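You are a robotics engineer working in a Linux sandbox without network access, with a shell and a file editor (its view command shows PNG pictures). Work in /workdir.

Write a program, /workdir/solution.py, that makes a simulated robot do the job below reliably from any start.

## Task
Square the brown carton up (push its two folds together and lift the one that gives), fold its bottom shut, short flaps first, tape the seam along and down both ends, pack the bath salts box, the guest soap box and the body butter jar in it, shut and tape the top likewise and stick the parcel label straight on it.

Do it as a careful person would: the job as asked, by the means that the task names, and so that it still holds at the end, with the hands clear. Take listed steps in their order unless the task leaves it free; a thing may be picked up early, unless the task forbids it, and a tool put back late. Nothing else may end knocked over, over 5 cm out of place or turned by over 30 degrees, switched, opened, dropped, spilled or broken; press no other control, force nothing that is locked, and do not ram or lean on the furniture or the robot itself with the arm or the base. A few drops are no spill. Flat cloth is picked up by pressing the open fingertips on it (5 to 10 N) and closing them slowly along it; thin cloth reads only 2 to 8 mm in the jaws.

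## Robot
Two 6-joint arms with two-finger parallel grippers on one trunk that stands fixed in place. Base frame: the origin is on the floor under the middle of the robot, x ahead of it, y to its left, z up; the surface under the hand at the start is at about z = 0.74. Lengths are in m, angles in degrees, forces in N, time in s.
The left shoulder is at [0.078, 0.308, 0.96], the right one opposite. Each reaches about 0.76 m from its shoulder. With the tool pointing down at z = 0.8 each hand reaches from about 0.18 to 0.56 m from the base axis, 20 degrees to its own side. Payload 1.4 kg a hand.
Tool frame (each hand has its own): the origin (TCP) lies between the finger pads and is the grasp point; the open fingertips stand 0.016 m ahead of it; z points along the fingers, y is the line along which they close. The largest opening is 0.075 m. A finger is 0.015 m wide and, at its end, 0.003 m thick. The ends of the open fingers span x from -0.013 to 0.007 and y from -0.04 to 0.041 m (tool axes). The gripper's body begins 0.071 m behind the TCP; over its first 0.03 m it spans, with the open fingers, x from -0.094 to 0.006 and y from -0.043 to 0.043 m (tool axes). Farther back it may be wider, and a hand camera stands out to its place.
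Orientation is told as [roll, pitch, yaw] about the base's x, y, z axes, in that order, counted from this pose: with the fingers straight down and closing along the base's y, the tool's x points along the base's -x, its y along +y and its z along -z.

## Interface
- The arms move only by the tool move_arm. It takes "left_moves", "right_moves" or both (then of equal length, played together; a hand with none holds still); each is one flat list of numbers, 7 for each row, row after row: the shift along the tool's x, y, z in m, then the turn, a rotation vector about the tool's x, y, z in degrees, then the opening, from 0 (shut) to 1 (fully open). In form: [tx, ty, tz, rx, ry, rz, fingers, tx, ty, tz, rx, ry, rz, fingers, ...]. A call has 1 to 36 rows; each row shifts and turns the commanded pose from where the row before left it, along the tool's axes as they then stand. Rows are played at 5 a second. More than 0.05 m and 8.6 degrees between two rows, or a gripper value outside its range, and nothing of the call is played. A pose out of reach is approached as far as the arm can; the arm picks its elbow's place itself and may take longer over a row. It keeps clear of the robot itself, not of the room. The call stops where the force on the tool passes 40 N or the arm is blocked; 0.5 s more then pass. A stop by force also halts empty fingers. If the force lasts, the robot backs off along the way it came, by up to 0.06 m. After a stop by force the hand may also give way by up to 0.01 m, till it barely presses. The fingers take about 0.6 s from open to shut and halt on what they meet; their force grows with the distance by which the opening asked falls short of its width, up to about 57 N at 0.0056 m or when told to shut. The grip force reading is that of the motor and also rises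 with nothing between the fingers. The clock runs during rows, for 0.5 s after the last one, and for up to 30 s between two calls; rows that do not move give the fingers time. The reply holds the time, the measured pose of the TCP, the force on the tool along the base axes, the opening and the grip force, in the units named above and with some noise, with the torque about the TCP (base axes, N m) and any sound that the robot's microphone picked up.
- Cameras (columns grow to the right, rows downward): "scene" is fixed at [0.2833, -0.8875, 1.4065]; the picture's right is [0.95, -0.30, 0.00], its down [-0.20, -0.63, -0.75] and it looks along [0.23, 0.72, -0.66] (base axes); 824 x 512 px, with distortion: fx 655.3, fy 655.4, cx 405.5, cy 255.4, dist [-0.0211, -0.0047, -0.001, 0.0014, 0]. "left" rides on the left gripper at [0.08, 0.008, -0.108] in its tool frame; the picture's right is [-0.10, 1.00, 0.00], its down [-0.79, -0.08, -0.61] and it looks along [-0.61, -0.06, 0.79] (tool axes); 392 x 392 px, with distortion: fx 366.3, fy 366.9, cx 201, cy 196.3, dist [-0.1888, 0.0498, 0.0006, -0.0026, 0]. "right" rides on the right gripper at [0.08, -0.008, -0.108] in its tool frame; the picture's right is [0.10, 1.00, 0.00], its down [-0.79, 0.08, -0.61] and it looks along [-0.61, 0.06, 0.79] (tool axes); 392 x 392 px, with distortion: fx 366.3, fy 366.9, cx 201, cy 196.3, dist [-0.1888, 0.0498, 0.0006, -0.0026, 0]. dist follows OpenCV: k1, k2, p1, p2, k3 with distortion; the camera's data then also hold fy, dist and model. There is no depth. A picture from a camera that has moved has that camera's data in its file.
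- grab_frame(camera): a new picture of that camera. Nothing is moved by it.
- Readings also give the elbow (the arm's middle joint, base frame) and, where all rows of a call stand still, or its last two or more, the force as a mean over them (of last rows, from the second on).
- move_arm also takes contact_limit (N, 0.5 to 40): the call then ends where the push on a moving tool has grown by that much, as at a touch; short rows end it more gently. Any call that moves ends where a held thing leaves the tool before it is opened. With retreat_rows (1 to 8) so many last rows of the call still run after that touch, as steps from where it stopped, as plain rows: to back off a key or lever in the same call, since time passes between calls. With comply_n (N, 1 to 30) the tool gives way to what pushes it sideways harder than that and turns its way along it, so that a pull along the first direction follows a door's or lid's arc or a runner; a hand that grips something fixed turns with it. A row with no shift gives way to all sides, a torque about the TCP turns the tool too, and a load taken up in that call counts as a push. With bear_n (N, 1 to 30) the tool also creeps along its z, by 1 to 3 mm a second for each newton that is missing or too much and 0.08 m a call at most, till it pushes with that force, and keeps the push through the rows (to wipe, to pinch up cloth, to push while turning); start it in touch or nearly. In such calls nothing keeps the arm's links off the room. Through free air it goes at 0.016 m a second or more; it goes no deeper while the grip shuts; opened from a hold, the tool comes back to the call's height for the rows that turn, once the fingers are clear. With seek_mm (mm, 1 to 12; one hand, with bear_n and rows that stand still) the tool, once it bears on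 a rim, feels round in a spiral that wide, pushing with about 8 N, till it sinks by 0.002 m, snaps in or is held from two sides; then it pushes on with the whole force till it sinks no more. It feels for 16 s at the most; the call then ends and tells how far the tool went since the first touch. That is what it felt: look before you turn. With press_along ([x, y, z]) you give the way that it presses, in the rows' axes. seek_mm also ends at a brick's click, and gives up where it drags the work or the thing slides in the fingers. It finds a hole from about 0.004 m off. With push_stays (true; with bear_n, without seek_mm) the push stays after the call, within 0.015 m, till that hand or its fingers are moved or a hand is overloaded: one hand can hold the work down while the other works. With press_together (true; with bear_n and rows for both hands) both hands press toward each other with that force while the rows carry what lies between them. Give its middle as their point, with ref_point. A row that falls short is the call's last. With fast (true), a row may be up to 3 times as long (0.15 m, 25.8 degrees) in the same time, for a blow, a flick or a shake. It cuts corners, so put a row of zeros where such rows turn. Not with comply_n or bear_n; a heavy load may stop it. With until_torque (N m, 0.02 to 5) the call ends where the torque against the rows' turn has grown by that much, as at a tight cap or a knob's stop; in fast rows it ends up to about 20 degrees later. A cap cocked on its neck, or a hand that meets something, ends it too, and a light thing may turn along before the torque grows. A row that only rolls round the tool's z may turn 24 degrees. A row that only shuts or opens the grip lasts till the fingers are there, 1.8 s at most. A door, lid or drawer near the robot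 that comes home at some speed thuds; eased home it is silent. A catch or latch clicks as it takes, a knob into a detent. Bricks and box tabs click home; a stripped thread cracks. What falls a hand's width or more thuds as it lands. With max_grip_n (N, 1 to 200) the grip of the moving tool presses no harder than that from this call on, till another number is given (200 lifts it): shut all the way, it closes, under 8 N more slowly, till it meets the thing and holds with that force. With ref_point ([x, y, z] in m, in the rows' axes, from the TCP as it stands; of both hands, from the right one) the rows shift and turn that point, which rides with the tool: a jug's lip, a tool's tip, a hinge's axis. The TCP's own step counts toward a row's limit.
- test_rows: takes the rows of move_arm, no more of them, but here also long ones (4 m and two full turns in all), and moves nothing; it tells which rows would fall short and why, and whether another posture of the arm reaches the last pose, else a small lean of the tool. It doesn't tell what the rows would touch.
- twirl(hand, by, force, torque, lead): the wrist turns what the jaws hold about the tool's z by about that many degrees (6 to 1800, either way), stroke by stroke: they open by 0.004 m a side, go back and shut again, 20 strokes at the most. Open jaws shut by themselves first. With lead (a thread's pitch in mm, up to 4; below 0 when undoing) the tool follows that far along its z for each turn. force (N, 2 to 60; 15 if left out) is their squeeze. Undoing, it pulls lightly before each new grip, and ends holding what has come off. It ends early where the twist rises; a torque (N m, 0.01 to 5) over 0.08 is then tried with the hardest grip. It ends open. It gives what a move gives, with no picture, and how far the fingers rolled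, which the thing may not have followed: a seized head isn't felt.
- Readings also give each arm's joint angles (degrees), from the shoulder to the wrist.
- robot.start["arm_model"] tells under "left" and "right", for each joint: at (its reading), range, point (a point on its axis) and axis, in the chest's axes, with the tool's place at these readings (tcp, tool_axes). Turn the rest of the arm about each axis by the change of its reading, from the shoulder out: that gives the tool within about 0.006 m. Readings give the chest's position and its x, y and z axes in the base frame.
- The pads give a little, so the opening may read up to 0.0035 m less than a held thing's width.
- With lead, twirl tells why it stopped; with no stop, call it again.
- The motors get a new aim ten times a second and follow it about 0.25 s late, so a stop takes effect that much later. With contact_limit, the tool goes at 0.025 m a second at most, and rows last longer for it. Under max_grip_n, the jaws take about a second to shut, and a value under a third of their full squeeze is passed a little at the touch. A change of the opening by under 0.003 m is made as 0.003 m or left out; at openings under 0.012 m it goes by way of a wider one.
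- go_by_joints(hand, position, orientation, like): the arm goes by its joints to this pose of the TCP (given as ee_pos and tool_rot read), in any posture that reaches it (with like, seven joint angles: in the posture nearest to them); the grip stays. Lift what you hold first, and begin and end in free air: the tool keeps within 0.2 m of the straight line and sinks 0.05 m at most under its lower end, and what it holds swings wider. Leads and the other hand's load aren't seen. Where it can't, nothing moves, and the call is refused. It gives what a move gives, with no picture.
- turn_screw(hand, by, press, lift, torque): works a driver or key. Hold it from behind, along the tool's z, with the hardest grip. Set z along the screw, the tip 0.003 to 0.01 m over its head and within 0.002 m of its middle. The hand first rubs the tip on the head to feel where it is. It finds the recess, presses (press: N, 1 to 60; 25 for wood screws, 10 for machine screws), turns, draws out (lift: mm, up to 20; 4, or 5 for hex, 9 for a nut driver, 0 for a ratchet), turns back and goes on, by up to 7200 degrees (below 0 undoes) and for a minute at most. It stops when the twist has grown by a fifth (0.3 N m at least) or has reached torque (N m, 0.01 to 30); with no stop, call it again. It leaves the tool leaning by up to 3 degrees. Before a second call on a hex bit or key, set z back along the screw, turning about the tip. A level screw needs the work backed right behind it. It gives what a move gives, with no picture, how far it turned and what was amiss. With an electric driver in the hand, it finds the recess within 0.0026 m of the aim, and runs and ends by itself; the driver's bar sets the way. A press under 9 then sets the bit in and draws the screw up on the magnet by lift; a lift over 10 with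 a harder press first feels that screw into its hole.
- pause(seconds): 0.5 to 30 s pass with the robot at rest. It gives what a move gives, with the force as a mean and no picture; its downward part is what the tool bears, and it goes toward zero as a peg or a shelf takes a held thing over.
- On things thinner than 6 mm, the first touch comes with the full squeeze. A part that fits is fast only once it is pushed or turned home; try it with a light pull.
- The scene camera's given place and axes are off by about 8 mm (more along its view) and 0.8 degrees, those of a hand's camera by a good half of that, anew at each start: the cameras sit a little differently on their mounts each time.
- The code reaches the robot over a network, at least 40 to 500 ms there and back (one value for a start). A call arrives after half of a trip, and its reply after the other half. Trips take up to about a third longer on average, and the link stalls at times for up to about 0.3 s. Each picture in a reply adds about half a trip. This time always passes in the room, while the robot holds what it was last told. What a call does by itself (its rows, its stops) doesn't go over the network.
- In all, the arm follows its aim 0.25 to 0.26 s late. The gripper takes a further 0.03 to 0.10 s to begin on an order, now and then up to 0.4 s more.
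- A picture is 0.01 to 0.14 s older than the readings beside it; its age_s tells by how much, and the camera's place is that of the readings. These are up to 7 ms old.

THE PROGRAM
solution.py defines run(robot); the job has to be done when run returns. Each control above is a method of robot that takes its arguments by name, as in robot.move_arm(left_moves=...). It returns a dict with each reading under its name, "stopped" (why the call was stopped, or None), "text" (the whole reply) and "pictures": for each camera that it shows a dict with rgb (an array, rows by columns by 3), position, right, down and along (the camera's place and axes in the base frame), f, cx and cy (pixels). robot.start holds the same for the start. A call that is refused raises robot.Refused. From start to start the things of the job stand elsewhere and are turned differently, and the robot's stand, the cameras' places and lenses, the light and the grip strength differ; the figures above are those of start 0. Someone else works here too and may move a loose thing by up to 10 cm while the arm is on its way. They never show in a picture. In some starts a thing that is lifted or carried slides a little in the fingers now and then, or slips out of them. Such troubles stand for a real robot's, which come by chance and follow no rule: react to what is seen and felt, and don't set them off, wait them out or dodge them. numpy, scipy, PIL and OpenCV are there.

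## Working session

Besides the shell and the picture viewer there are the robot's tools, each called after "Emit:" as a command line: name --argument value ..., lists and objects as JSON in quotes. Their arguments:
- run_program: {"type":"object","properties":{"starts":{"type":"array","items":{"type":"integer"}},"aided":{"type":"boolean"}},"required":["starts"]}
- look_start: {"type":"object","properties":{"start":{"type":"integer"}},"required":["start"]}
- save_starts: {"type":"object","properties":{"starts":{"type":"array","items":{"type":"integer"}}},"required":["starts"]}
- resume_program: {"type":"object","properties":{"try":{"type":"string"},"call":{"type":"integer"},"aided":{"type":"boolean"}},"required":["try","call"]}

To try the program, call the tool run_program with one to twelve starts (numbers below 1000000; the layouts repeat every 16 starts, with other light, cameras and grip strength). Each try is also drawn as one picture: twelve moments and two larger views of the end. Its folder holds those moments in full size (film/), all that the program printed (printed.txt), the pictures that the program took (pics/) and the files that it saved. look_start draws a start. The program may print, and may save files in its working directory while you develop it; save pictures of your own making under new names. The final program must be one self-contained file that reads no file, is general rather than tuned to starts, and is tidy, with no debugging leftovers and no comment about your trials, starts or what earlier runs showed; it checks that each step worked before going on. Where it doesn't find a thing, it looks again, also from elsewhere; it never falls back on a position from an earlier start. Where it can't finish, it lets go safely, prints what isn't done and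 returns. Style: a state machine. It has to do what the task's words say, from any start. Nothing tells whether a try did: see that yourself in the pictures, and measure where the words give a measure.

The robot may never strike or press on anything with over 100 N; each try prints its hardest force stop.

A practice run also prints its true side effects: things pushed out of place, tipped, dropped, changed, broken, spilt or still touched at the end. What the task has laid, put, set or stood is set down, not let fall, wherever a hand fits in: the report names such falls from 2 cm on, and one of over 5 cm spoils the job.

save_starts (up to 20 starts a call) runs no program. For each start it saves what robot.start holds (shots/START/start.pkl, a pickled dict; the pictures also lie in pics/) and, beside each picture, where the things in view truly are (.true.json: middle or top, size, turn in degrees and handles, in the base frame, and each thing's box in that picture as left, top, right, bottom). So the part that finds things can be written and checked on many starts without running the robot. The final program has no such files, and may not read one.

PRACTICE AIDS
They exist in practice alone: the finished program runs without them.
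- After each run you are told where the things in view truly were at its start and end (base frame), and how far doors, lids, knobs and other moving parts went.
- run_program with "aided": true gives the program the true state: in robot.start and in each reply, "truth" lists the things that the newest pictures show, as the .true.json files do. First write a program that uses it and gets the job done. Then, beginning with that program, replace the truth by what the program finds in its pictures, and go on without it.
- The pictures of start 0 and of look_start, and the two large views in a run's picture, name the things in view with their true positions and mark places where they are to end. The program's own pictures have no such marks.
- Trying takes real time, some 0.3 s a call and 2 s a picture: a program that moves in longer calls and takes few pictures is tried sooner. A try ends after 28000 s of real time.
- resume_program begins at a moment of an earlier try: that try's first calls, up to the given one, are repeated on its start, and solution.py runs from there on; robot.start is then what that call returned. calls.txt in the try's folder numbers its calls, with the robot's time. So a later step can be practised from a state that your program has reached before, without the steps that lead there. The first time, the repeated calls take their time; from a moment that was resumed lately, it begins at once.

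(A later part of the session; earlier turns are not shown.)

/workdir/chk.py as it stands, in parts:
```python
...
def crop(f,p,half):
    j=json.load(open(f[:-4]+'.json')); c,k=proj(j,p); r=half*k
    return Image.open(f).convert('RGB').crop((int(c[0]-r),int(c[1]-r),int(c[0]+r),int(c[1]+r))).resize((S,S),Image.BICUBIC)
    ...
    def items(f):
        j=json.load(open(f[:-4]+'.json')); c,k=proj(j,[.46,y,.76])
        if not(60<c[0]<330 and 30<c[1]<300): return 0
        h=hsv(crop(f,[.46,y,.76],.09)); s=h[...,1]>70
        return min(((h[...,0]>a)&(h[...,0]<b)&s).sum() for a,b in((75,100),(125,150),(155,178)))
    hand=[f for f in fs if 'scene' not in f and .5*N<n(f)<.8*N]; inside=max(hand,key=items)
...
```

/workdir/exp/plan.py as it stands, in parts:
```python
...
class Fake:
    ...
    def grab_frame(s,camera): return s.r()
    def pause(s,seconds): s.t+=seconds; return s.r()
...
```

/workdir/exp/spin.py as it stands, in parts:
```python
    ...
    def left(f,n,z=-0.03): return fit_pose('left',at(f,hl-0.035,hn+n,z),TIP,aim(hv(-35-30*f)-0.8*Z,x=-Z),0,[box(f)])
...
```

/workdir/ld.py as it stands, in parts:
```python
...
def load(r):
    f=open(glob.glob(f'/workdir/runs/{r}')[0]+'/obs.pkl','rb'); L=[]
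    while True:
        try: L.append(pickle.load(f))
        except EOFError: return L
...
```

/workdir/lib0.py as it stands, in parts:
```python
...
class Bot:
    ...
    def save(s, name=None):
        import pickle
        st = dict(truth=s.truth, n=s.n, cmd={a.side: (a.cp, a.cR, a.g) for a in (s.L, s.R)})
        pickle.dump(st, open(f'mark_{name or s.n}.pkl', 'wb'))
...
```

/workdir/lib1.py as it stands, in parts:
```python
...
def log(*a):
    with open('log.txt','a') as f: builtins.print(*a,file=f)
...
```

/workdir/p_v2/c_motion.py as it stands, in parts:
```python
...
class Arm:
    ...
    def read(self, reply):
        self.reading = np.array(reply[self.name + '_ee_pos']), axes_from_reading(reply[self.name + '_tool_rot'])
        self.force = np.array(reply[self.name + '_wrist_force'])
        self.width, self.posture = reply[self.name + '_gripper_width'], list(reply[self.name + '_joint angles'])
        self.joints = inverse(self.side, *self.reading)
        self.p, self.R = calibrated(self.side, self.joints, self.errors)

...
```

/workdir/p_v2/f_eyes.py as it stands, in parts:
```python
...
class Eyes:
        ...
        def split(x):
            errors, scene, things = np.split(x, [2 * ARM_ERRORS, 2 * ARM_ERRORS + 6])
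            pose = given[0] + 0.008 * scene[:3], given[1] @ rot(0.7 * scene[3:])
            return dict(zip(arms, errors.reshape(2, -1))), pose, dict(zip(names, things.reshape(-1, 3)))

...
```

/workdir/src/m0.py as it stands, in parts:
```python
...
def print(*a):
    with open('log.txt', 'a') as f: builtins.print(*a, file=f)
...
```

View /workdir/runs/131_start125/film.png

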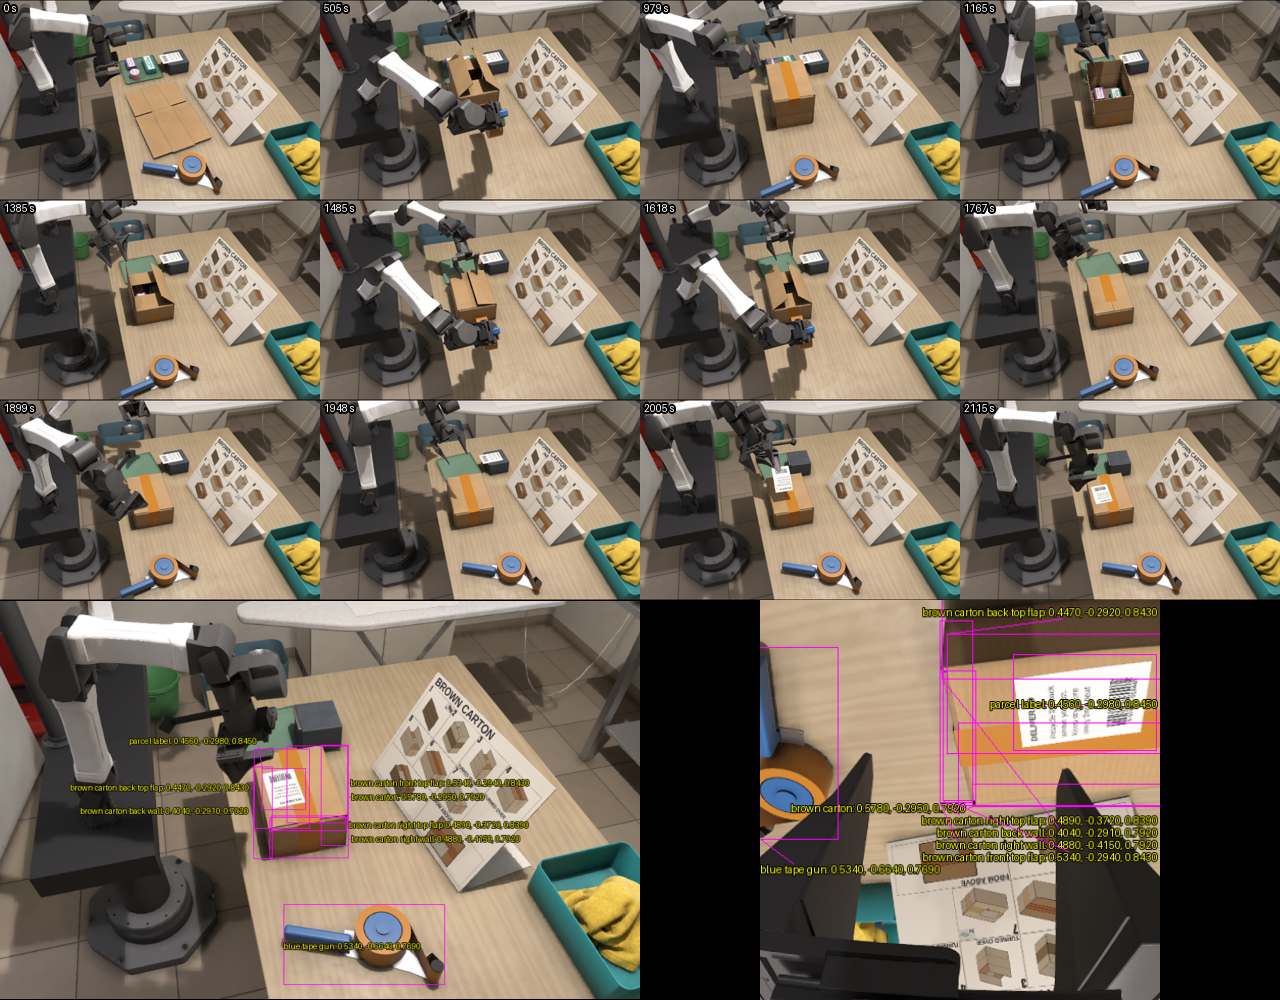

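View /workdir/v/c0.png

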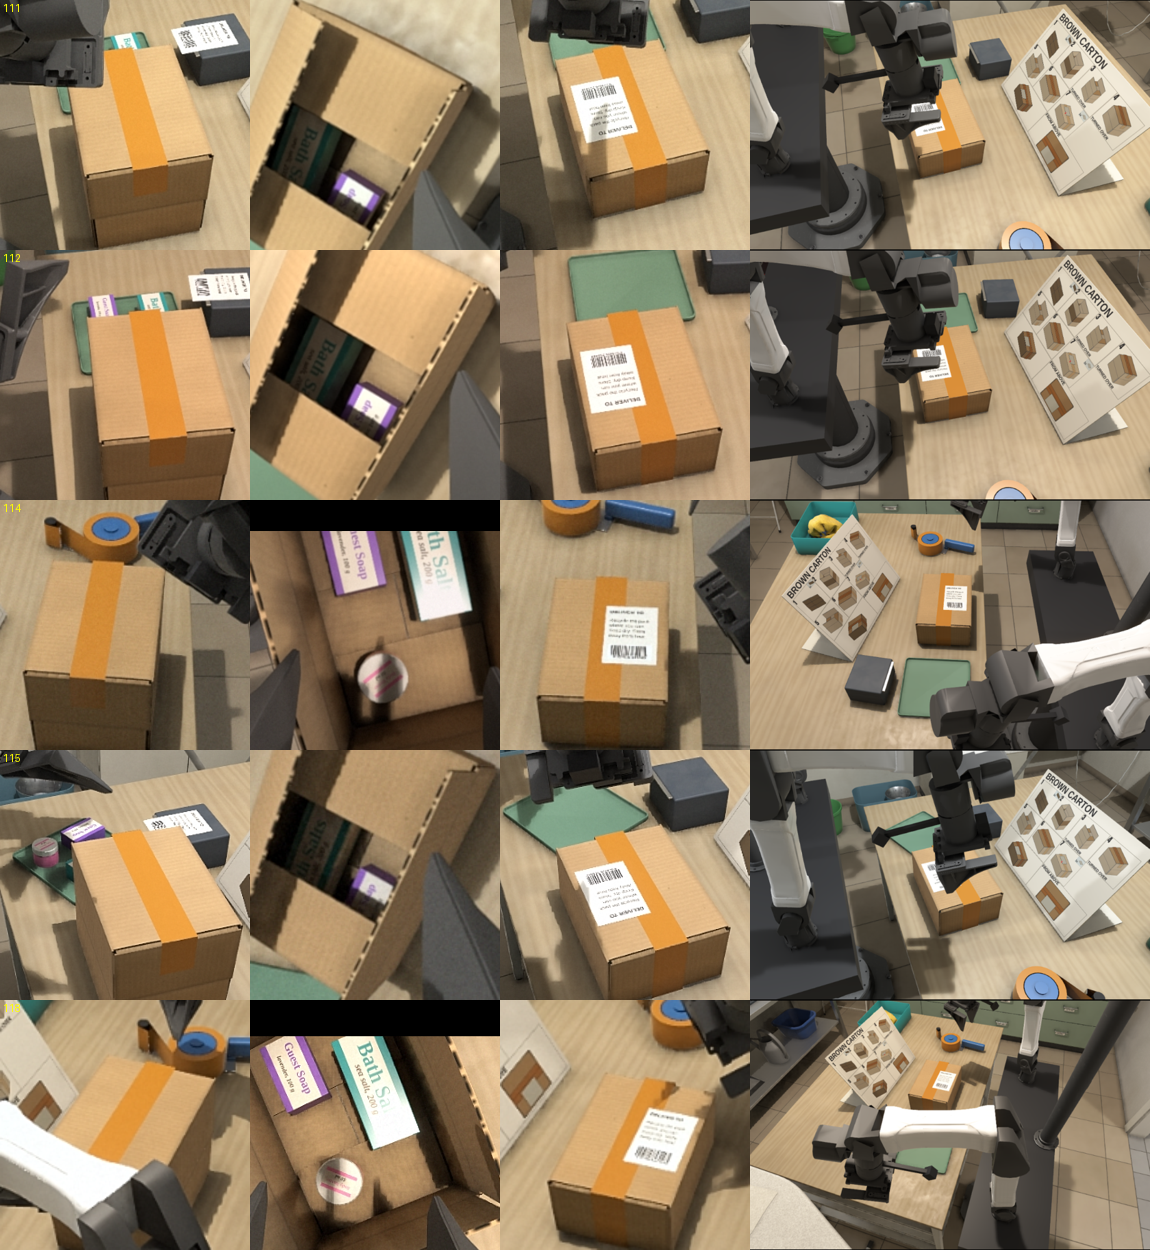

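View /workdir/v/c1.png

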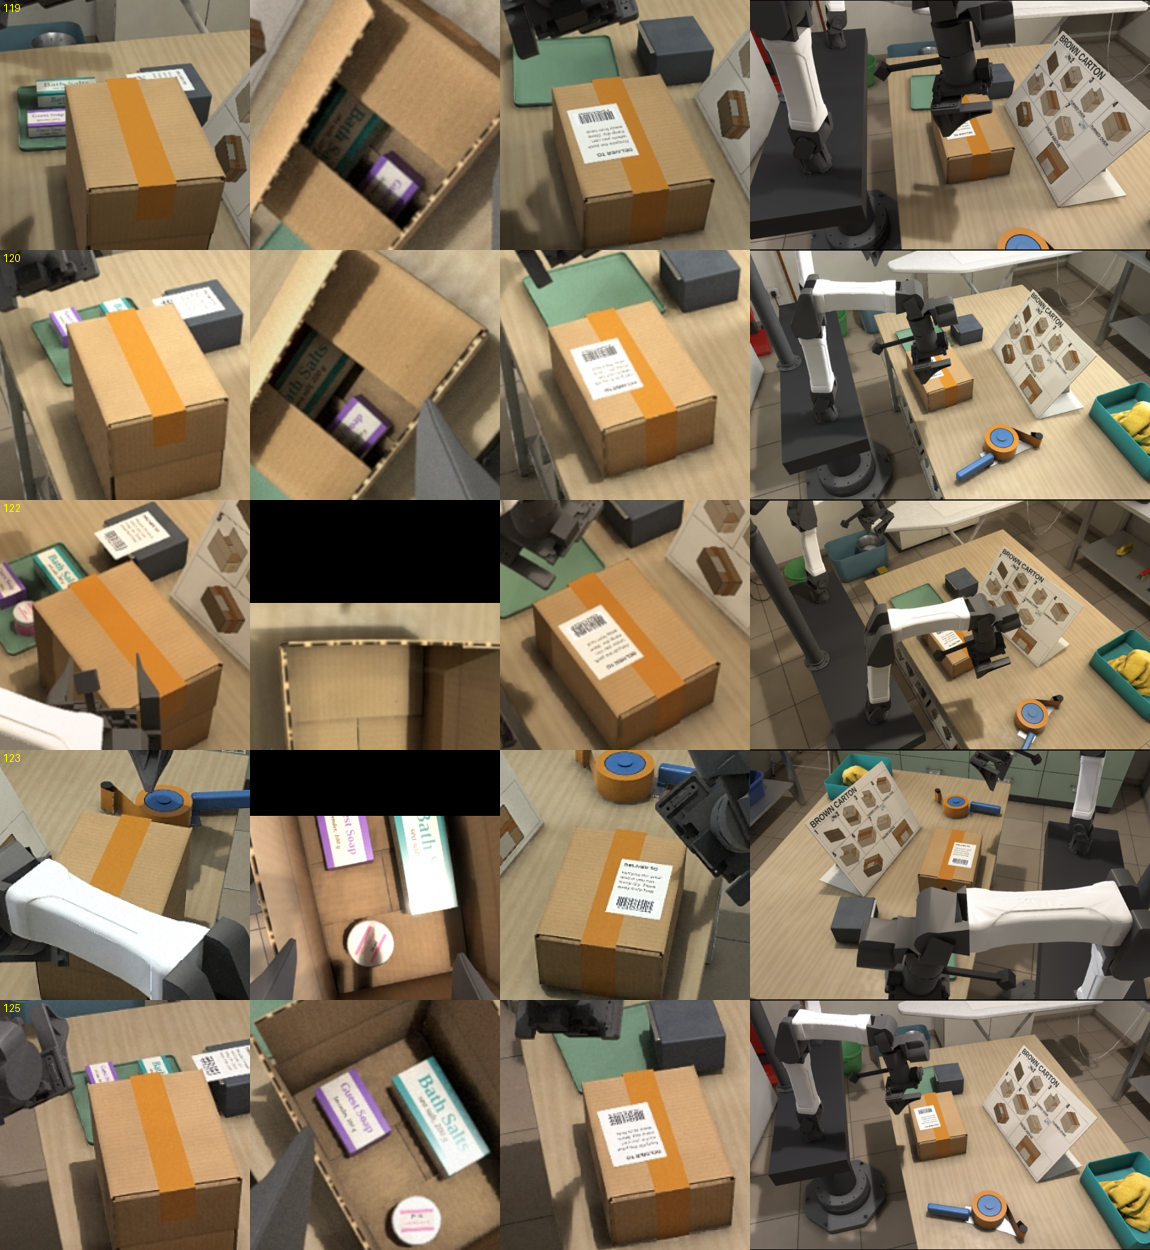

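```bash
cd /workdir && cat p/l_label.py; awk '$2>1940' runs/131_start125/calls.txt | tr '\n' ';' | cut -c1-3000
```

```text
# ---------------------------------------------------------------- the label

BITE, LABEL_ASIDE = 0.016, -0.036
LABEL_BALLS = np.array([(0, 0, 0.06, 0.04), (0, 0.03, 0.08, 0.03), (0, -0.03, 0.08, 0.03)])
LAYING = ((-0.04, 0.11, 20), (-0.04, 0.065, 20), (-0.042, 0.055, 20), (-0.048, 0.04, 22), (-0.053, 0.025, 25),
          (-0.056, 0.012, 28))


def pinching_label(edge, ahead, pitch, side, opening=0.0):
    """The left hand's pose with its fingers above and below the label's edge, the camera to this side."""
    R = aim(cosd(pitch) * ahead - sind(pitch) * UP, x=side * cross(UP, ahead))
    return edge + BITE * ahead - R @ TIP, R, opening


def hanging_label(edge, yaw, pitch, droop):
    """The label as it hangs from its held edge."""
    slopes = pitch + droop * (1 - np.linspace(1, 0, 7) ** 3)
    line = edge + np.cumsum([0 * UP] + [cosd(a) * heading(yaw) - sind(a) * UP for a in slopes], 0) * LABEL[0] / 7
    aside = LABEL[1] / 2 * heading(yaw + 90)
    return Shape(chain([*(line + aside), *(line - aside)[::-1]]),
                 spots=[('white', line[2:-1] + side * aside) for side in (-0.87, 0.87)])


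def label_spot(carton, along=0.0, height=0.0):
    return carton.rim + along * carton.u + LABEL_ASIDE * carton.v + (CARD / 2 + height) * UP


def take_label(bench):
    """Pinch the label's free end and peel it off, with a grip that serves for laying it too."""
    hands, left, carton, place = bench.hands, bench.hands.left, bench.carton, bench.places['label']
    ahead, boxes = heading(place[2]), bench.boxes('label', 'carton')
    edge = on_table(place, LABEL_HEIGHT - TABLE) - LABEL[0] / 2 * ahead

    def at(pitch, side, back, up=0.0, opening=0.0):
        return pinching_label(edge - back * ahead + up * UP, ahead, pitch, side, opening)

    def ease(way):
        poses = [at(*way, 0.04), at(*way, 0), at(*way, 0.05, 0.1)]
        poses += [pinching_label(label_spot(carton, *step[:2]), carton.u, step[2], way[1]) for step in LAYING]
        margins = [left.margin(p, R, hand_balls(0.7, False), boxes) for p, R, _ in poses]
        return min(0.02, *margins) - 0.0002 * abs(way[0] - 6)

    way = max(((pitch, side) for pitch in range(0, 36, 5) for side in (1, -1)), key=ease)
    log('pitch', way, ease(way))
    hands.travel(left, [at(*way, 0.04, 0.07, 1.0)], bench.boxes())
    hands.settle(left)
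    bench.confirm('label', left)
    hands.move([at(*way, 0.04, 0.03, 0.7), at(*way, 0.03, -0.004, 0.7)], step=0.015)
    hands.settle(left)
    hands.move([at(*way, 0.008, -0.004, 0.7), at(*way, 0, 0, 0.7)], step=0.01)
    hands.settle(left)
    hands.move(at(*way, 0), max_grip_n=200)
    peel = ((0, 0.01), (0.005, 0.025), (0.015, 0.045), (0.03, 0.07), (0.05, 0.1))
    hands.move([at(*way, *step) for step in peel], step=0.008)
    left.load, left.holds = LABEL_BALLS, ('label', way[1])


def dab(bench, alongs, opening=0.0, other=None):
    """The right fingertips press on the label at these places."""
    hands, right, carton = bench.hands, bench.hands.right, bench.carton

    def finger(along, height, force=0.0):
        pose, = right.fit([label_spot(carton, along, height)], aim(-0.35 * carton.u - UP, carton.v), TIP, opening,
                          bench.boxes('carton'), other=other)
        return right.pressing(pose, -force * UP)

    hands.travel(right, [finger(alongs[0] + 0.02, 0.07)], bench.boxes())
    hands.settle(right)
    for along in alongs:
        hands.move(right=[finger(along, 0.015), finger(along, 0), finger(along, 0, 5), finger(along, 0, 5)], step=0.01)
        if other is None:
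            hands.move(right=finger(along, 0.015), step=0.01)


def lay_label(bench):
    """Line the hanging label up with the seam and lower it. Its free end is held down as the fingers let go."""
    hands, left, right, carton = bench.hands, bench.hands.left, bench.hands.right, bench.carton
    shift, yaw, side = np.zeros(3), carton.yaw, left.holds[1]

    def hold(along, height, pitch, opening=0.0):
        return pinching_label(label_spot(carton, along, height) + shift, heading(yaw), pitch, side, opening)

    hands.travel(left, [hold(*LAYING[0])], bench.boxes())
    hands.settle(left)
    edge, pitch = label_spot(carton, *LAYING[0][:2]), LAYING[0][2]
    for _ in range(3):
        views = bench.eyes.look(edge + 0.06 * carton.u, bench.boxes(), (right,), spread=(0.04, 0.05, 0.02),
                                distances=(0.25, 0.4))
        hangs = [(yaw + turn, droop) for turn in range(-18, 19, 3) for droop in (10, 20, 30)]
        found, *quality = locate(lambda x: hanging_label([*x[:2], edge[2]], x[2], pitch, x[3]), views, edge, 0.025,
                                 hangs, (0.01, 0.01, 8, 10), 0.004)
        log('HANG', I((found[:2] - edge[:2]) * 1000), I([found[2] - yaw, found[3]]), np.round(quality, 2), true_label(bench))
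        if plain(*quality):
            break
    else:
        left.load, left.holds = left.load[:0], None
        raise Trouble('the label is not in the fingers')
    shift[:2], yaw = edge[:2] - found[:2], 2 * yaw - found[2]
    hands.move([hold(*step) for step in LAYING[:2]], step=0.008)
    hands.settle(left)
    log('OVER', true_label(bench))
    left.load, left.holds = left.load[:0], None
    hands.move([hold(*step) for step in LAYING[2:]], step=0.008)
    dab(bench, [0.043], other=left.balls())
    hands.move([hold(*LAYING[-1], 0.15)] * 2, step=0.008)
    away = ((0.01, 0), (0.024, 0.002), (0.04, 0.015), (0.08, 0.06))
    hands.move(left.backed(*(-back * carton.u + up * UP for back, up in away)), step=0.008)
    hands.move(right=right.backed(0.02 * UP, 0.07 * UP), step=0.015)


def label_askew(bench):
    """By how much the label lies askew on the carton that was just looked at."""
    carton, edge = bench.carton, label_spot(bench.carton, -LABEL[0] / 2)
    found, *quality = locate(lambda x: hanging_label([*x[:2], edge[2]], x[2], 0, 0), bench.views, edge, 0.05,
                             [[carton.yaw + turn] for turn in range(-30, 31, 3)], (0.01, 0.01, 8), 0.004)
    log('ASKEW', I((found[:2] - edge[:2]) * 1000), round(found[2] - carton.yaw, 1), np.round(quality, 2))
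    if not plain(*quality):
        raise NotFound('the label does not show on the carton')
    return found[2] - carton.yaw


def press_label(bench):
    """Dab it down along its middle and along both sides."""
    dab(bench, np.linspace(0.048, -0.048, 9))
    dab(bench, np.linspace(-0.048, 0.048, 5), 0.7)
    bench.hands.move(right=bench.hands.right.backed(0.07 * UP))


1142 1943.5 s move_arm;1143 1946.5 s move_arm;1144 1947.7 s pause;1145 1947.8 s grab_frame;1146 1948.0 s grab_frame;1147 1948.2 s grab_frame;1148 1952.0 s move_arm;1149 1954.1 s move_arm;1150 1955.2 s pause;1151 1955.4 s grab_frame;1152 1955.6 s grab_frame;1153 1955.8 s grab_frame;1154 1961.0 s move_arm;1155 1968.2 s move_arm;1156 1969.3 s move_arm;1157 1970.4 s pause;1158 1971.5 s move_arm;1159 1972.6 s pause;1160 1972.7 s grab_frame;1161 1973.0 s grab_frame;1162 1975.2 s move_arm;1163 1976.3 s pause;1164 1977.3 s move_arm;1165 1978.8 s move_arm;1166 1979.9 s pause;1167 1981.0 s move_arm;1168 1982.2 s move_arm;1169 1986.1 s move_arm;1170 1987.9 s move_arm;1171 1989.9 s move_arm;1172 1991.8 s move_arm;1173 1992.6 s go_by_joints;1174 1996.8 s move_arm;1175 1998.0 s pause;1176 1999.0 s move_arm;1177 1999.9 s go_by_joints;1178 2003.3 s move_arm;1179 2004.5 s pause;1180 2004.6 s grab_frame;1181 2004.9 s grab_frame;1182 2007.6 s move_arm;1183 2008.7 s pause;1184 2009.8 s move_arm;1185 2012.0 s move_arm;1186 2017.7 s move_arm;1187 2018.8 s pause;1188 2019.8 s move_arm;1189 2022.5 s move_arm;1190 2023.7 s move_arm;1191 2027.2 s move_arm;1192 2029.2 s move_arm;1193 2031.0 s move_arm;1194 2037.8 s move_arm;1195 2039.0 s move_arm;1196 2040.2 s pause;1197 2040.3 s grab_frame;1198 2040.5 s grab_frame;1199 2040.7 s grab_frame;1200 2045.4 s move_arm;1201 2047.2 s move_arm;1202 2048.4 s pause;1203 2049.4 s move_arm;1204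 2052.1 s move_arm;1205 2053.3 s move_arm;1206 2055.2 s move_arm;1207 2056.4 s move_arm;1208 2058.3 s move_arm;1209 2059.5 s move_arm;1210 2061.4 s move_arm;1211 2062.6 s move_arm;1212 2064.4 s move_arm;1213 2065.7 s move_arm;1214 2067.6 s move_arm;1215 2068.8 s move_arm;1216 2070.7 s move_arm;1217 2071.9 s move_arm;1218 2073.8 s move_arm;1219 2075.0 s move_arm;1220 2076.8 s move_arm;1221 2078.1 s move_arm;1222 2079.1 s move_arm;1223 2080.3 s pause;1224 2081.3 s move_arm;1225 2083.9 s move_arm;1226 2085.2 s move_arm;1227 2087.2 s move_arm;1228 2088.5 s move_arm;1229 2090.5 s move_arm;1230 2091.8 s move_arm;1231 2093.8 s move_arm;1232 2095.1 s move_arm;1233 2097.1 s move_arm;1234 2098.4 s move_arm;1235 2099.4 s move_arm;1236 2101.1 s move_arm;1237 2104.7 s move_arm;1238 2105.8 s pause;1239 2105.9 s grab_frame;1240 2106.1 s grab_frame;1241 2106.3 s grab_frame;1242 2111.6 s move_arm;1243 2115.4 s move_arm;
```

```bash
cd /workdir && python3 - <<'E'
import re
s=open('chk.py').read()
s=s.replace("""        return min(((h[...,0]>a)&(h[...,0]<b)&s).sum() for a,b in((75,100),(125,150),(155,178)))""",
"""        return ((h[...,0]>75)&(h[...,0]<100)&s&(h[...,2]>110)).sum()>150 and ((h[...,0]>125)&(h[...,0]<150)&s).sum()>60 and ((h[...,0]>160)&(h[...,0]<178)&(h[...,1]>45)&(h[...,2]>130)).sum()""")
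open('chk.py','w').write(s)
E
python3 -W ignore chk.py "131*"; python3 - <<'E'
from PIL import Image
import numpy as np
a=np.array(Image.open('/workdir/v/c0.png'))[:,250:500]; b=np.array(Image.open('/workdir/v/c1.png'))[:,250:500]
Image.fromarray(np.vstack([np.hstack(np.split(a,5)),np.hstack(np.split(b,5))])).save('/workdir/v/a.png')
E
ls runs/131_start125/pics | grep png | sort -n | tail -22 | tr '\n' ' '
```

```text
1156_scene.png 1157_right.png 1163_scene.png 1164_right.png 1175_scene.png 1176_right.png 1180_scene.png 1181_right.png 1182_left.png 1186_scene.png 1187_left.png 1188_right.png 1195_scene.png 1196_left.png 1215_scene.png 1216_right.png 1232_scene.png 1233_right.png 1234_left.png 1274_scene.png 1275_right.png 1276_left.png 
```

View /workdir/v/a.png

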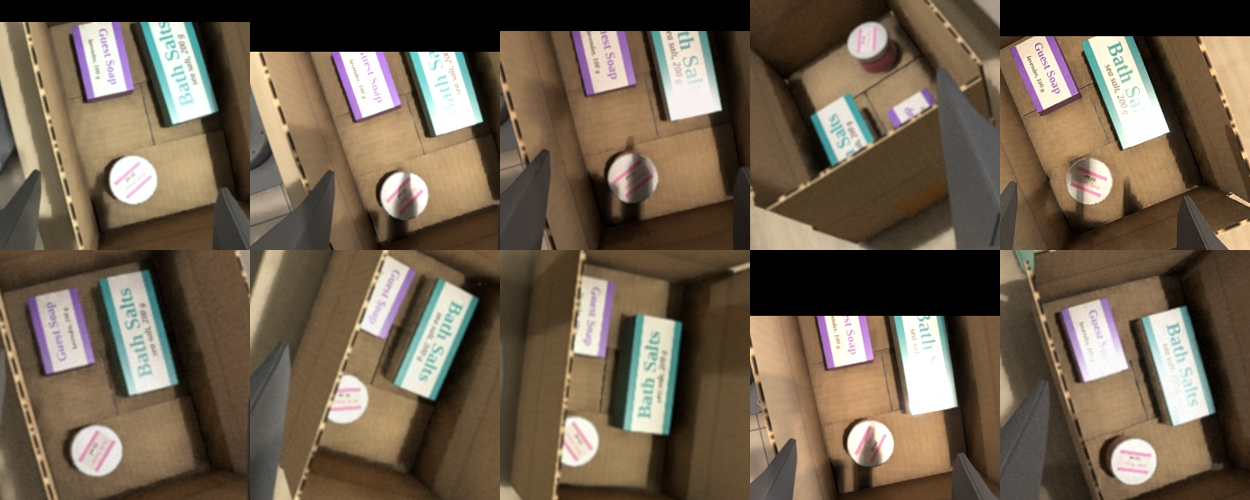

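```bash
cd /workdir && cat > solution.py <<'E'
def run(robot):
    print({k: v for k, v in robot.start.items() if k not in ('pictures', 'arm_model', 'text', 'truth')})
    print(robot.pause(seconds=0.5)['text'])
    for c in ('scene', 'left', 'right'):
        robot.grab_frame(camera=c)
E
```

```text
(no output)
```

Emit:
resume_program --try "131_start125" --call 1170

```text
start 125: the program ran to its end; ended at 1990 s after 4 calls; force stops 1, the hardest at 40 N; side effects: pc label feed is still touched; pc label is still touched; picture: runs/132_start125/film.png
truly, at the start (base frame, m): brown carton middle [0.538, -0.282, 0.742], turned -82.0 degrees; bath salts box middle [0.559, -0.007, 0.763], turned -87.0 degrees; brown carton inside top [0.494, -0.288, 0.828], turned -82.0 degrees; guest soap box middle [0.462, 0.031, 0.759], turned -87.0 degrees; body butter jar middle [0.466, -0.066, 0.764], turned -87.0 degrees; parcel label middle [0.676, -0.039, 0.815], turned -87.0 degrees; brown carton left bottom flap middle [0.444, -0.259, 0.749], turned to 0.0 degrees (shut 90.0, open 0.0); brown carton front bottom flap middle [0.445, -0.295, 0.742], turned to 0.0 degrees (shut 90.0, open 0.0); brown carton left wall middle [0.533, -0.247, 0.749], turned to 2.0 degrees (shut 90.0, open 0.0); brown carton back bottom flap middle [0.469, -0.463, 0.752], turned to 0.0 degrees (shut 90.0, open 0.0); brown carton right bottom flap middle [0.477, -0.497, 0.745], turned to -0.0 degrees (shut 90.0, open 0.0); brown carton back wall middle [0.562, -0.45, 0.752], turned to 178.0 degrees (shut 90.0, open 0.0); brown carton left top flap middle [0.622, -0.234, 0.749], turned to 0.0 degrees (shut 90.0, open 0.0); toiletries tray middle [0.509,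 -0.009, 0.745], turned -87.0 degrees; brown carton front top flap middle [0.631, -0.269, 0.742], turned to 0.0 degrees (shut 90.0, open 0.0); brown carton right wall middle [0.567, -0.485, 0.745], turned to 2.0 degrees (shut 90.0, open 0.0)
truly, at the end (base frame, m): brown carton middle [0.578, -0.296, 0.792], turned -91.0 degrees; parcel label middle [0.62, -0.037, 0.833], turned -90.0 degrees; label feeder middle [0.637, -0.036, 0.791], turned -90.0 degrees; toiletries tray middle [0.502, 0.018, 0.745], turned -83.0 degrees; brown carton left wall middle [0.494, -0.172, 0.792], turned to 89.9 degrees (shut 90.0, open 0.0); brown carton back top flap middle [0.447, -0.293, 0.843], turned to 90.3 degrees (shut 90.0, open 0.0); brown carton right top flap middle [0.489, -0.372, 0.839], turned to 90.0 degrees (shut 90.0, open 0.0); brown carton back wall middle [0.404, -0.292, 0.792], turned to 90.1 degrees (shut 90.0, open 0.0); brown carton front top flap middle [0.534, -0.295, 0.843], turned to 90.1 degrees (shut 90.0, open 0.0); brown carton right wall middle [0.488, -0.416, 0.792], turned to 89.9 degrees (shut 90.0, open 0.0); carton leaflet middle [0.841, -0.383, 0.873], turned -82.0 degrees; blue tape gun middle [0.534, -0.664, 0.769], turned -24.0 degrees
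truly, parts that move: brown carton left bottom flap turns from 90 (shut) to 0 (open) degrees: 0 at the start, 0 to 101.4 on the way, 89.7 at the end; brown carton front bottom flap turns from 90 (shut) to 0 (open) degrees: 0 at the start, -2 to 90.3 on the way, 90 at the end; brown carton left wall turns from 90 (shut) to 0 (open) degrees: 2 at the start, 2 to 135 on the way, 89.9 at the end; brown carton back bottom flap turns from 90 (shut) to 0 (open) degrees: 0 at the start, -2.1 to 90.3 on the way, 90 at the end; brown carton right bottom flap turns from 90 (shut) to 0 (open) degrees: -0 at the start, -0 to 113.7 on the way, 89.7 at the end; brown carton back wall turns from 90 (shut) to 0 (open) degrees: 178 at the start, 45 to 178 on the way, 90.1 at the end; brown carton left top flap turns from 90 (shut) to 0 (open) degrees: 0 at the start, 0 to 109.8 on the way, 90 at the end; brown carton front top flap turns from 90 (shut) to 0 (open) degrees: 0 at the start, -1.5 to 90.3 on the way, 90.1 at the end
{'stopped': 'stopped in row 3 (left hand): the force on the tool passed its limit at 40 N (the readings are from after the stop); the commanded pose is now the measured one', 'time': 1987.9, 'left_ee_pos': [0.5664, -0.0505, 0.8618], 'left_tool_rot': [74.3, 2.5, -91.7], 'left_wrist_force': [-5.5, 1.8, -0.1], 'left_torque': [-0.51, 0.15, -0.06], 'left_gripper_width': 0.0031, 'left_grip_force': 59.4, 'left_joint angles': [48.6, 61.7, 0.0, 79.2, -28.2, 135.4, -76.0], 'left_elbow': [0.2269, 0.1108, 1.085], 'right_ee_pos': [0.3548, -0.3829, 1.0191], 'right_tool_rot': [-0.8, -7.9, -11.4], 'right_wrist_force': [0.5, 0.0, 0.7], 'right_torque': [-0.02, 0.0, -0.01], 'right_gripper_width': 0.0749, 'right_grip_force': 0.2, 'right_joint angles': [-15.0, 10.5, 0.0, 83.4, 78.2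, 90.3, -3.6], 'right_elbow': [0.126, -0.318, 1.2199], "left joints allow a turn about the tool's z of": [30.0, -200.0], 'chest position': [0.0002, 0.0, 0.9599], 'chest axes': [[1.0, 0.0, 0.0001], [0.0, 1.0, -0.0001], [-0.0001, 0.0001, 1.0]], 'stops so far': '1, the hardest at 40 N', 'stopped in row 3 (left hand)': 'the force on the tool passed its limit at 40 N (the readings are from after the stop); the commanded pose is now the measured one'}
time: 1989.0
left_ee_pos: [0.5649, -0.0471, 0.8579]
left_tool_rot: [74.3, 1.8, -90.6]
left_wrist_force: [-3.6, 2.6, 1.1]
left_mean force: [-3.55, 2.09, -0.25]
left_torque: [-0.44, 0.26, 0.04]
left_gripper_width: 0.0031
left_grip_force: 58.6
left_joint angles: [48.6, 61.9, 0.0, 79.4, -28.4, 136.2, -74.9]
left_elbow: [0.2271, 0.1099, 1.0839]
right_ee_pos: [0.3548, -0.3829, 1.0191]
right_tool_rot: [-0.8, -7.9, -11.4]
right_wrist_force: [1.0, -0.1, 0.4]
right_mean force: [0.71, -0.12, 0.37]
right_torque: [-0.02, 0.02, -0.02]
right_gripper_width: 0.0749
right_grip_force: 0.1
right_joint angles: [-15.0, 10.5, 0.0, 83.4, 78.2, 90.3, -3.6]
right_elbow: [0.126, -0.318, 1.2199]
chest position: [0.0002, 0.0001, 0.9599]
chest axes: [[1.0, 0.0, 0.0], [0.0, 1.0, -0.0001], [0.0, 0.0001, 1.0]]
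stops so far: 1, the hardest at 40 N
```

```bash
cd /workdir && cp final_v2.py solution.py; ls runs/132_start125/pics; python3 - <<'E'
from PIL import Image
import glob,numpy as np
A=[]
def row(fs):
    ims=[]
    for f in fs:
        im=Image.open(f).convert('RGB')
        if 'scene' in f or 'film' in f:
            w,h=im.size; im=im.crop((int(w*.2),int(h*.08),int(w*.7),int(h*.58))).resize((640,400),Image.BICUBIC)
        else: im=im.resize((400,400))
        ims.append(np.array(im))
    return np.hstack(ims)
r='runs/131_start125/pics/'
s=sorted(glob.glob('runs/132_start125/pics/*scene.png'))[-1]; l=sorted(glob.glob('runs/132_start125/pics/*left.png'))[-1]
Image.fromarray(np.vstack([row([r+'1195_scene.png',r+'1196_left.png']),row([s,l]),row([r+'1215_scene.png',r+'1216_right.png'])])).save('v/a.png')
E
```

```text
1238_scene.json
1238_scene.png
1239_left.json
1239_left.png
1240_right.json
1240_right.png
```

View /workdir/v/a.png

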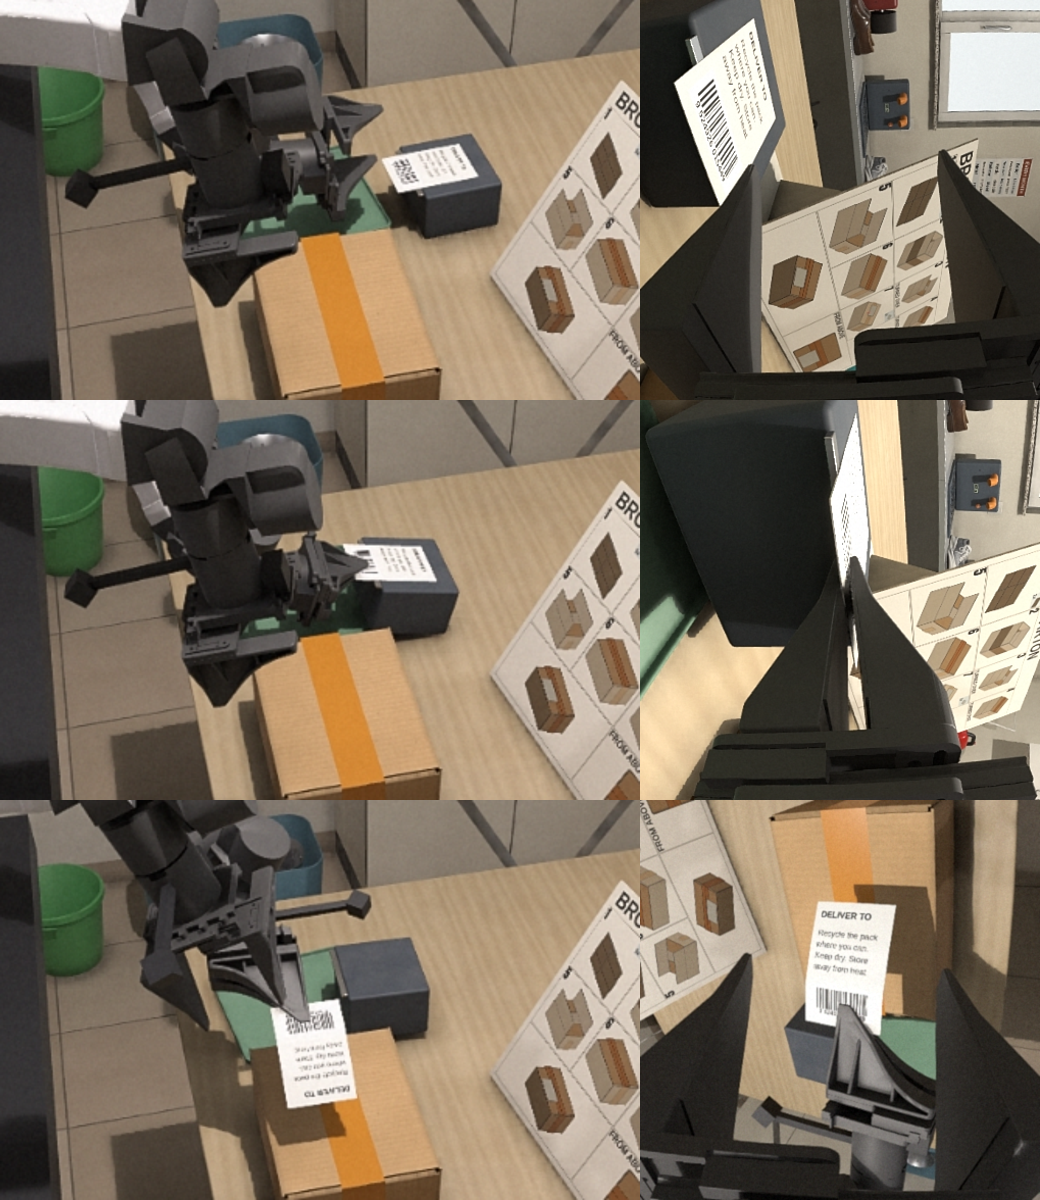

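```bash
cd /workdir && grep -n "LABEL\b\|LABEL_HEIGHT\|'label'" p/d_vision.py p/e_things.py p/f_eyes.py | head -20; sed -n '/^def label_shape/,/^$/p' p/e_things.py; python3 -W ignore - <<'E'
import glob,pickle,numpy as np,re
for d in sorted(glob.glob('runs/1[2-3][0-9]_*')):
    try: L=open(d+'/log.txt').read().split('\n')
    except: continue
    i=[k for k,l in enumerate(L) if l.startswith('pitch')]
    if not i: continue
    O={}
    with open(d+'/obs.pkl','rb') as f:
        while 1:
            try:o=pickle.load(f)
            except EOFError:break
            if o['call']=='move_arm' and o['kw'].get('max_grip_n')==200 and 'left_moves' in o['kw']: last=o; O[o['n']]=o
            if 'last' in dir() and o['n']==last['n']+1: O[o['n']]=o
    ns=[int(l.split()[0][1:]) for l in L[i[-1]:] if l.startswith('#')]
    ws=[round(O[n]['left_gripper_width']*1000,1) for n in ns if n in O]
    see=[l for l in L[:i[-1]] if l.startswith('SEE label')][-1]
    print(d[5:],L[i[-1]][6:14],ws,see[11:60],'|',[l[5:36] for l in L[i[-1]:] if l.startswith('HANG')][:1])
E
```

```text
p/e_things.py:3:TRAY_FLOOR, LABEL_HEIGHT = TABLE + 0.004, TABLE + 0.075
p/e_things.py:6:LABEL = (0.114, 0.076)
p/e_things.py:49:    return Shape(outline(*LABEL, LABEL_HEIGHT), [Box([0.026, 0, TABLE + 0.036], 0, [0.059, 0.06, 0.036])],
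p/e_things.py:50:                 [('white', dots(np.linspace(-0.05, 0.05, 6), (-0.033, 0, 0.033), LABEL_HEIGHT)),
p/e_things.py:51:                  ('dark', dots(np.linspace(-0.02, 0.07, 5), (-0.048, 0.048), LABEL_HEIGHT))])
p/e_things.py:207:SHAPES = {'salts': printed_box('salts'), 'soap': printed_box('soap'), 'jar': jar_shape(), 'label': label_shape(),
p/f_eyes.py:163:    yaws = {'jar': [0], 'label': range(-50, 51, 10), 'leaflet': range(-30, 31, 5), 'gun': range(-180, 180, 8),
def label_shape():
    """The label on its feeder; it overhangs toward -x."""
    return Shape(outline(*LABEL, LABEL_HEIGHT), [Box([0.026, 0, TABLE + 0.036], 0, [0.059, 0.06, 0.036])],
                 [('white', dots(np.linspace(-0.05, 0.05, 6), (-0.033, 0, 0.033), LABEL_HEIGHT)),
                  ('dark', dots(np.linspace(-0.02, 0.07, 5), (-0.048, 0.048), LABEL_HEIGHT))])

122_start19 (5, 1) 0 [0.1, 0.1]  (-1,1,0) [1.   0.67] miss(-2,-1,0) tilt0 | ['(-4,-8) (0,16) [1. 1.] label(14']
122_start20 (20, -1) [0.2, 0.2]  (-1,-1,0) [1.   0.91] miss(-2,0,0) tilt0 | ['(1,-5) (0,16) [0.99 1.  ] label']
122_start22 (15, 1)  [0.0, 0.0]  (0,-2,0) [1.   0.68] miss(0,-2,0) tilt0 | ['(-1,-5) (0,15) [0.98 0.55] labe']
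122_start23 (10, 1)  [0.2, 0.2]  (2,0,0) [1.   0.79] miss(1,1,0) tilt0 | ['(1,0) (0,14) [0.99 1.  ] label(']
122_start24 (10, -1) [0.4, 0.4]  (0,2,0) [1.   0.98] miss(-1,1,0) tilt0 | ['(-4,-10) (1,12) [1. 1.] label(1']
122_start25 (10, -1) [0.2, 0.2]  (1,1,0) [1.   0.64] miss(0,1,0) tilt0 | ['(-6,-7) (1,14) [1. 1.] label(14']
122_start26 (15, -1) [0.3, 0.3]  (-1,-1,0) [1.  0.8] miss(-1,-1,0) tilt0 | ['(-1,-4) (0,15) [0.92 1.  ] labe']
122_start28 (5, 1) 0 [0.3, 0.3]  (-1,0,0) [1.   0.88] miss(-1,0,0) tilt0 | ['(5,-2) (0,15) [1. 1.] label(11,']
122_start29 (5, -1)  [0.2, 0.2]  (0,0,0) [1.  0.7] miss(0,-1,-1) tilt0 | ['(10,5) (1,14) [1. 1.] label(6,-']
122_start30 (5, -1)  [0.2, 0.2]  (0,0,0) [1.   0.77] miss(-2,-1,-1) tilt0 | ['(4,-1) (1,15) [1.   0.94] label']
124_start44 (5, 1) 0 [0.1, 0.1]  (0,-2,0) [1.   0.79] miss(0,-1,1) tilt0 | ['(7,-1) (0,13) [0.98 1.  ] label']
125_start45 (5, 1) 0 [0.3, 0.3]  (0,-1,0) [1.   0.96] miss(0,-1,-1) tilt0 | ['(3,-3) (1,17) [1. 1.] label(12,']
125_start47 (5, -1)  [0.4, 0.4]  (0,0,0) [1.   0.87] miss(-1,0,0) tilt0 | ['(0,-5) (1,15) [0.97 0.7 ] label']
125_start48 (10, -1) [0.3, 0.3]  (-1,-1,0) [1.   0.88] miss(-1,-1,0) tilt0 | ['(3,-1) (0,13) [0.99 1.  ] label']
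125_start49 (5, -1)  [0.2, 0.2]  (0,0,0) [1.   0.95] miss(-1,0,0) tilt0 | ['(0,-3) (0,16) [0.94 1.  ] label']
125_start50 (15, -1) [0.3, 0.3]  (2,-1,0) [1.   0.85] miss(1,-1,0) tilt0 | ['(1,-4) (0,15) [1. 1.] label(12,']
125_start51 (5, 1) 0 [0.2, 0.2]  (3,0,0) [1. 1.] miss(1,-1,0) tilt0 | ['(-2,-2) (0,17) [1. 1.] label(10']
125_start53 (10, -1) [0.2, 0.2]  (1,1,0) [1.   0.76] miss(-1,0,0) tilt0 | ['(-4,-11) (1,18) [1. 1.] label(1']
125_start55 (10, 1)  [0.3, 0.3]  (0,-1,0) [1.   0.76] miss(-1,0,0) tilt0 | ['(4,-2) (1,14) [1.  0.5] label(1']
125_start59 (5, -1)  [0.0, 0.0]  (-4,-3,0) [1.   0.78] miss(-4,-4,0) tilt0 | ['(0,-9) (2,14) [1. 1.] label(18,']
126_start60 (5, 1) 0 [0.3, 0.3]  (0,-2,0) [1.   0.99] miss(-1,-1,0) tilt0 | ['(2,-6) (0,16) [1. 1.] label(15,']
126_start61 (5, -1)  [0.4, 0.4]  (-1,-1,-1) [1.   0.69] miss(-1,-2,-1) tilt0 | ['(2,1) (0,12) [1.   0.56] label(']
126_start62 (5, -1)  [0.0, 0.0]  (-1,-1,0) [1.   0.65] miss(-2,-1,0) tilt0 | ['(1,0) (1,16) [1. 1.] label(12,-']
126_start63 (5, -1)  [0.2, 0.2]  (2,0,0) [1. 1.] miss(0,0,0) tilt0 | ['(0,-4) (2,14) [1.   0.75] label']
126_start64 (5, 1) 0 [0.4, 0.4]  (-1,1,0) [1.   0.68] miss(-1,2,1) tilt0 | ['(-1,-5) (0,15) [1. 1.] label(13']
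126_start65 (5, -1)  [0.0, 0.0]  (0,-1,0) [1. 1.] miss(-2,-2,-1) tilt0 | ['(1,-8) (1,15) [1. 1.] label(17,']
126_start66 (15, -1) [0.1, 0.1]  (1,0,0) [1. 1.] miss(1,-1,0) tilt0 | ['(1,-4) (0,13) [1. 1.] label(14,']
126_start67 (5, 1) 0 [0.3, 0.3]  (-1,0,0) [1.   0.65] miss(-2,-1,0) tilt0 | ['(0,-10) (0,17) [1. 1.] label(19']
126_start68 (20, -1) [0.2, 0.2]  (-1,2,0) [1.   0.93] miss(-1,2,0) tilt0 | ['(3,-4) (-1,11) [0.98 1.  ] labe']
126_start75 (5, -1)  [0.2, 0.2]  (1,0,0) [1. 1.] miss(1,-1,0) tilt0 | ['(4,-5) (0,12) [0.93 0.93] label']
127_start69 (10, -1) [0.0, 0.0]  (0,-2,0) [1. 1.] miss(0,-1,0) tilt0 | ['(-5,-6) (1,14) [1. 1.] label(12']
127_start71 (10, 1)  [0.2, 0.2]  (1,1,0) [1.   0.75] miss(1,1,0) tilt0 | ['(0,-8) (0,12) [1. 1.] label(17,']
127_start76 (5, 1) 0 [0.4, 0.4]  (0,-1,0) [1.   0.65] miss(-1,-1,0) tilt0 | ['(-3,-9) (0,16) [1. 1.] label(18']
127_start77 (5, 1) 0 [0.4, 0.4]  (3,2,0) [1.   0.76] miss(3,2,0) tilt0 | ['(-1,3) (0,16) [0.99 1.  ] label']
127_start91 (5, -1)  [0.2, 0.2]  (-1,2,0) [1.   0.64] miss(-2,1,0) tilt0 | ['(3,-5) (0,10) [1. 1.] label(16,']
129_start109 (5, 1) 0 [0.3, 0.3]  (0,0,0) [1.   0.65] miss(0,-1,-1) tilt0 | ['(5,-3) (1,17) [1. 1.] label(10,']
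129_start110 (5, 1) 0 [0.3, 0.3]  (0,1,0) [1.   0.76] miss(-1,1,0) tilt0 | ['(1,1) (1,17) [0.99 1.  ] label(']
129_start80 (10, -1) [0.0, 0.0]  (0,0,1) [1.   0.77] miss(-1,-1,1) tilt0 | ['(3,-4) (0,14) [1. 1.] label(13,']
129_start82 (15, -1) [0.0, 0.0]  (-1,0,0) [1.  0.8] miss(-2,0,0) tilt0 | ['(3,-6) (0,14) [1. 1.] label(17,']
129_start83 (10, -1) [0.4, 0.4]  (-4,-1,0) [1.   0.88] miss(-4,-1,0) tilt0 | ['(4,-5) (0,17) [0.97 0.9 ] label']
129_start86 (20, -1) [0.2, 0.2]  (0,1,0) [1.   0.95] miss(0,-1,-1) tilt0 | ['(2,-2) (1,11) [0.95 0.33] label']
129_start87 (10, 1)  [0.3, 0.3]  (1,0,0) [1.   0.88] miss(1,0,0) tilt0 | ['(-1,-2) (0,15) [1.   0.75] labe']
129_start88 (10, -1) [0.3, 0.3]  (-8,10,0) [1.   0.82] miss(0,1,0) tilt0 | ['(-11,-9) (0,14) [0.94 1.  ] lab']
129_start90 (15, -1) [0.3, 0.3]  (15,1,0) [1.   0.99] miss(-3,-1,0) tilt0 | ['(-3,-3) (1,13) [0.88 1.  ] labe']
130_start101 (10, -1) [0.0, 0.0]  (-1,0,0) [1.   0.65] miss(-1,0,0) tilt0 | ['(3,-6) (2,15) [0.98 0.69] label']
130_start107 (5, -1)  [0.2, 0.2]  (-1,0,0) [1.  0.9] miss(-1,-1,0) tilt0 | ['(-1,-7) (1,14) [0.91 1.  ] labe']
130_start86 (20, -1) [0.2, 0.2]  (0,0,0) [1. 1.] miss(-1,-1,-1) tilt0 | ['(0,-8) (2,15) [1.  0.4] label(1']
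130_start87 (10, 1)  [0.3, 0.3]  (0,0,0) [1.   0.99] miss(0,0,0) tilt0 | ['(1,-2) (-1,14) [1. 1.] label(14']
130_start88 (5, -1)  [0.3, 0.3]  (0,1,0) [1.   0.88] miss(-1,2,0) tilt0 | ['(-3,-4) (1,15) [0.95 1.  ] labe']
130_start93 (5, 1) 0 [0.3, 0.3]  (1,0,0) [1. 1.] miss(1,-1,-1) tilt0 | ['(3,6) (1,12) [1. 1.] label(9,-3']
130_start96 (10, -1) [0.2, 0.2]  (0,0,0) [1. 1.] miss(-1,0,1) tilt0 | ['(-2,-3) (0,14) [1. 1.] label(14']
130_start97 (5, -1)  [0.2, 0.2]  (-1,1,0) [1.   0.89] miss(-2,1,0) tilt0 | ['(2,-5) (0,14) [1. 1.] label(14,']
130_start98 (15, -1) [0.3, 0.3]  (1,1,0) [1.  0.8] miss(0,1,0) tilt0 | ['(-2,-5) (0,14) [0.99 0.73] labe']
130_start99 (10, -1) [0.3, 0.3]  (2,1,0) [1.   0.87] miss(1,0,0) tilt0 | ['(-1,-2) (0,15) [1. 1.] label(12']
```

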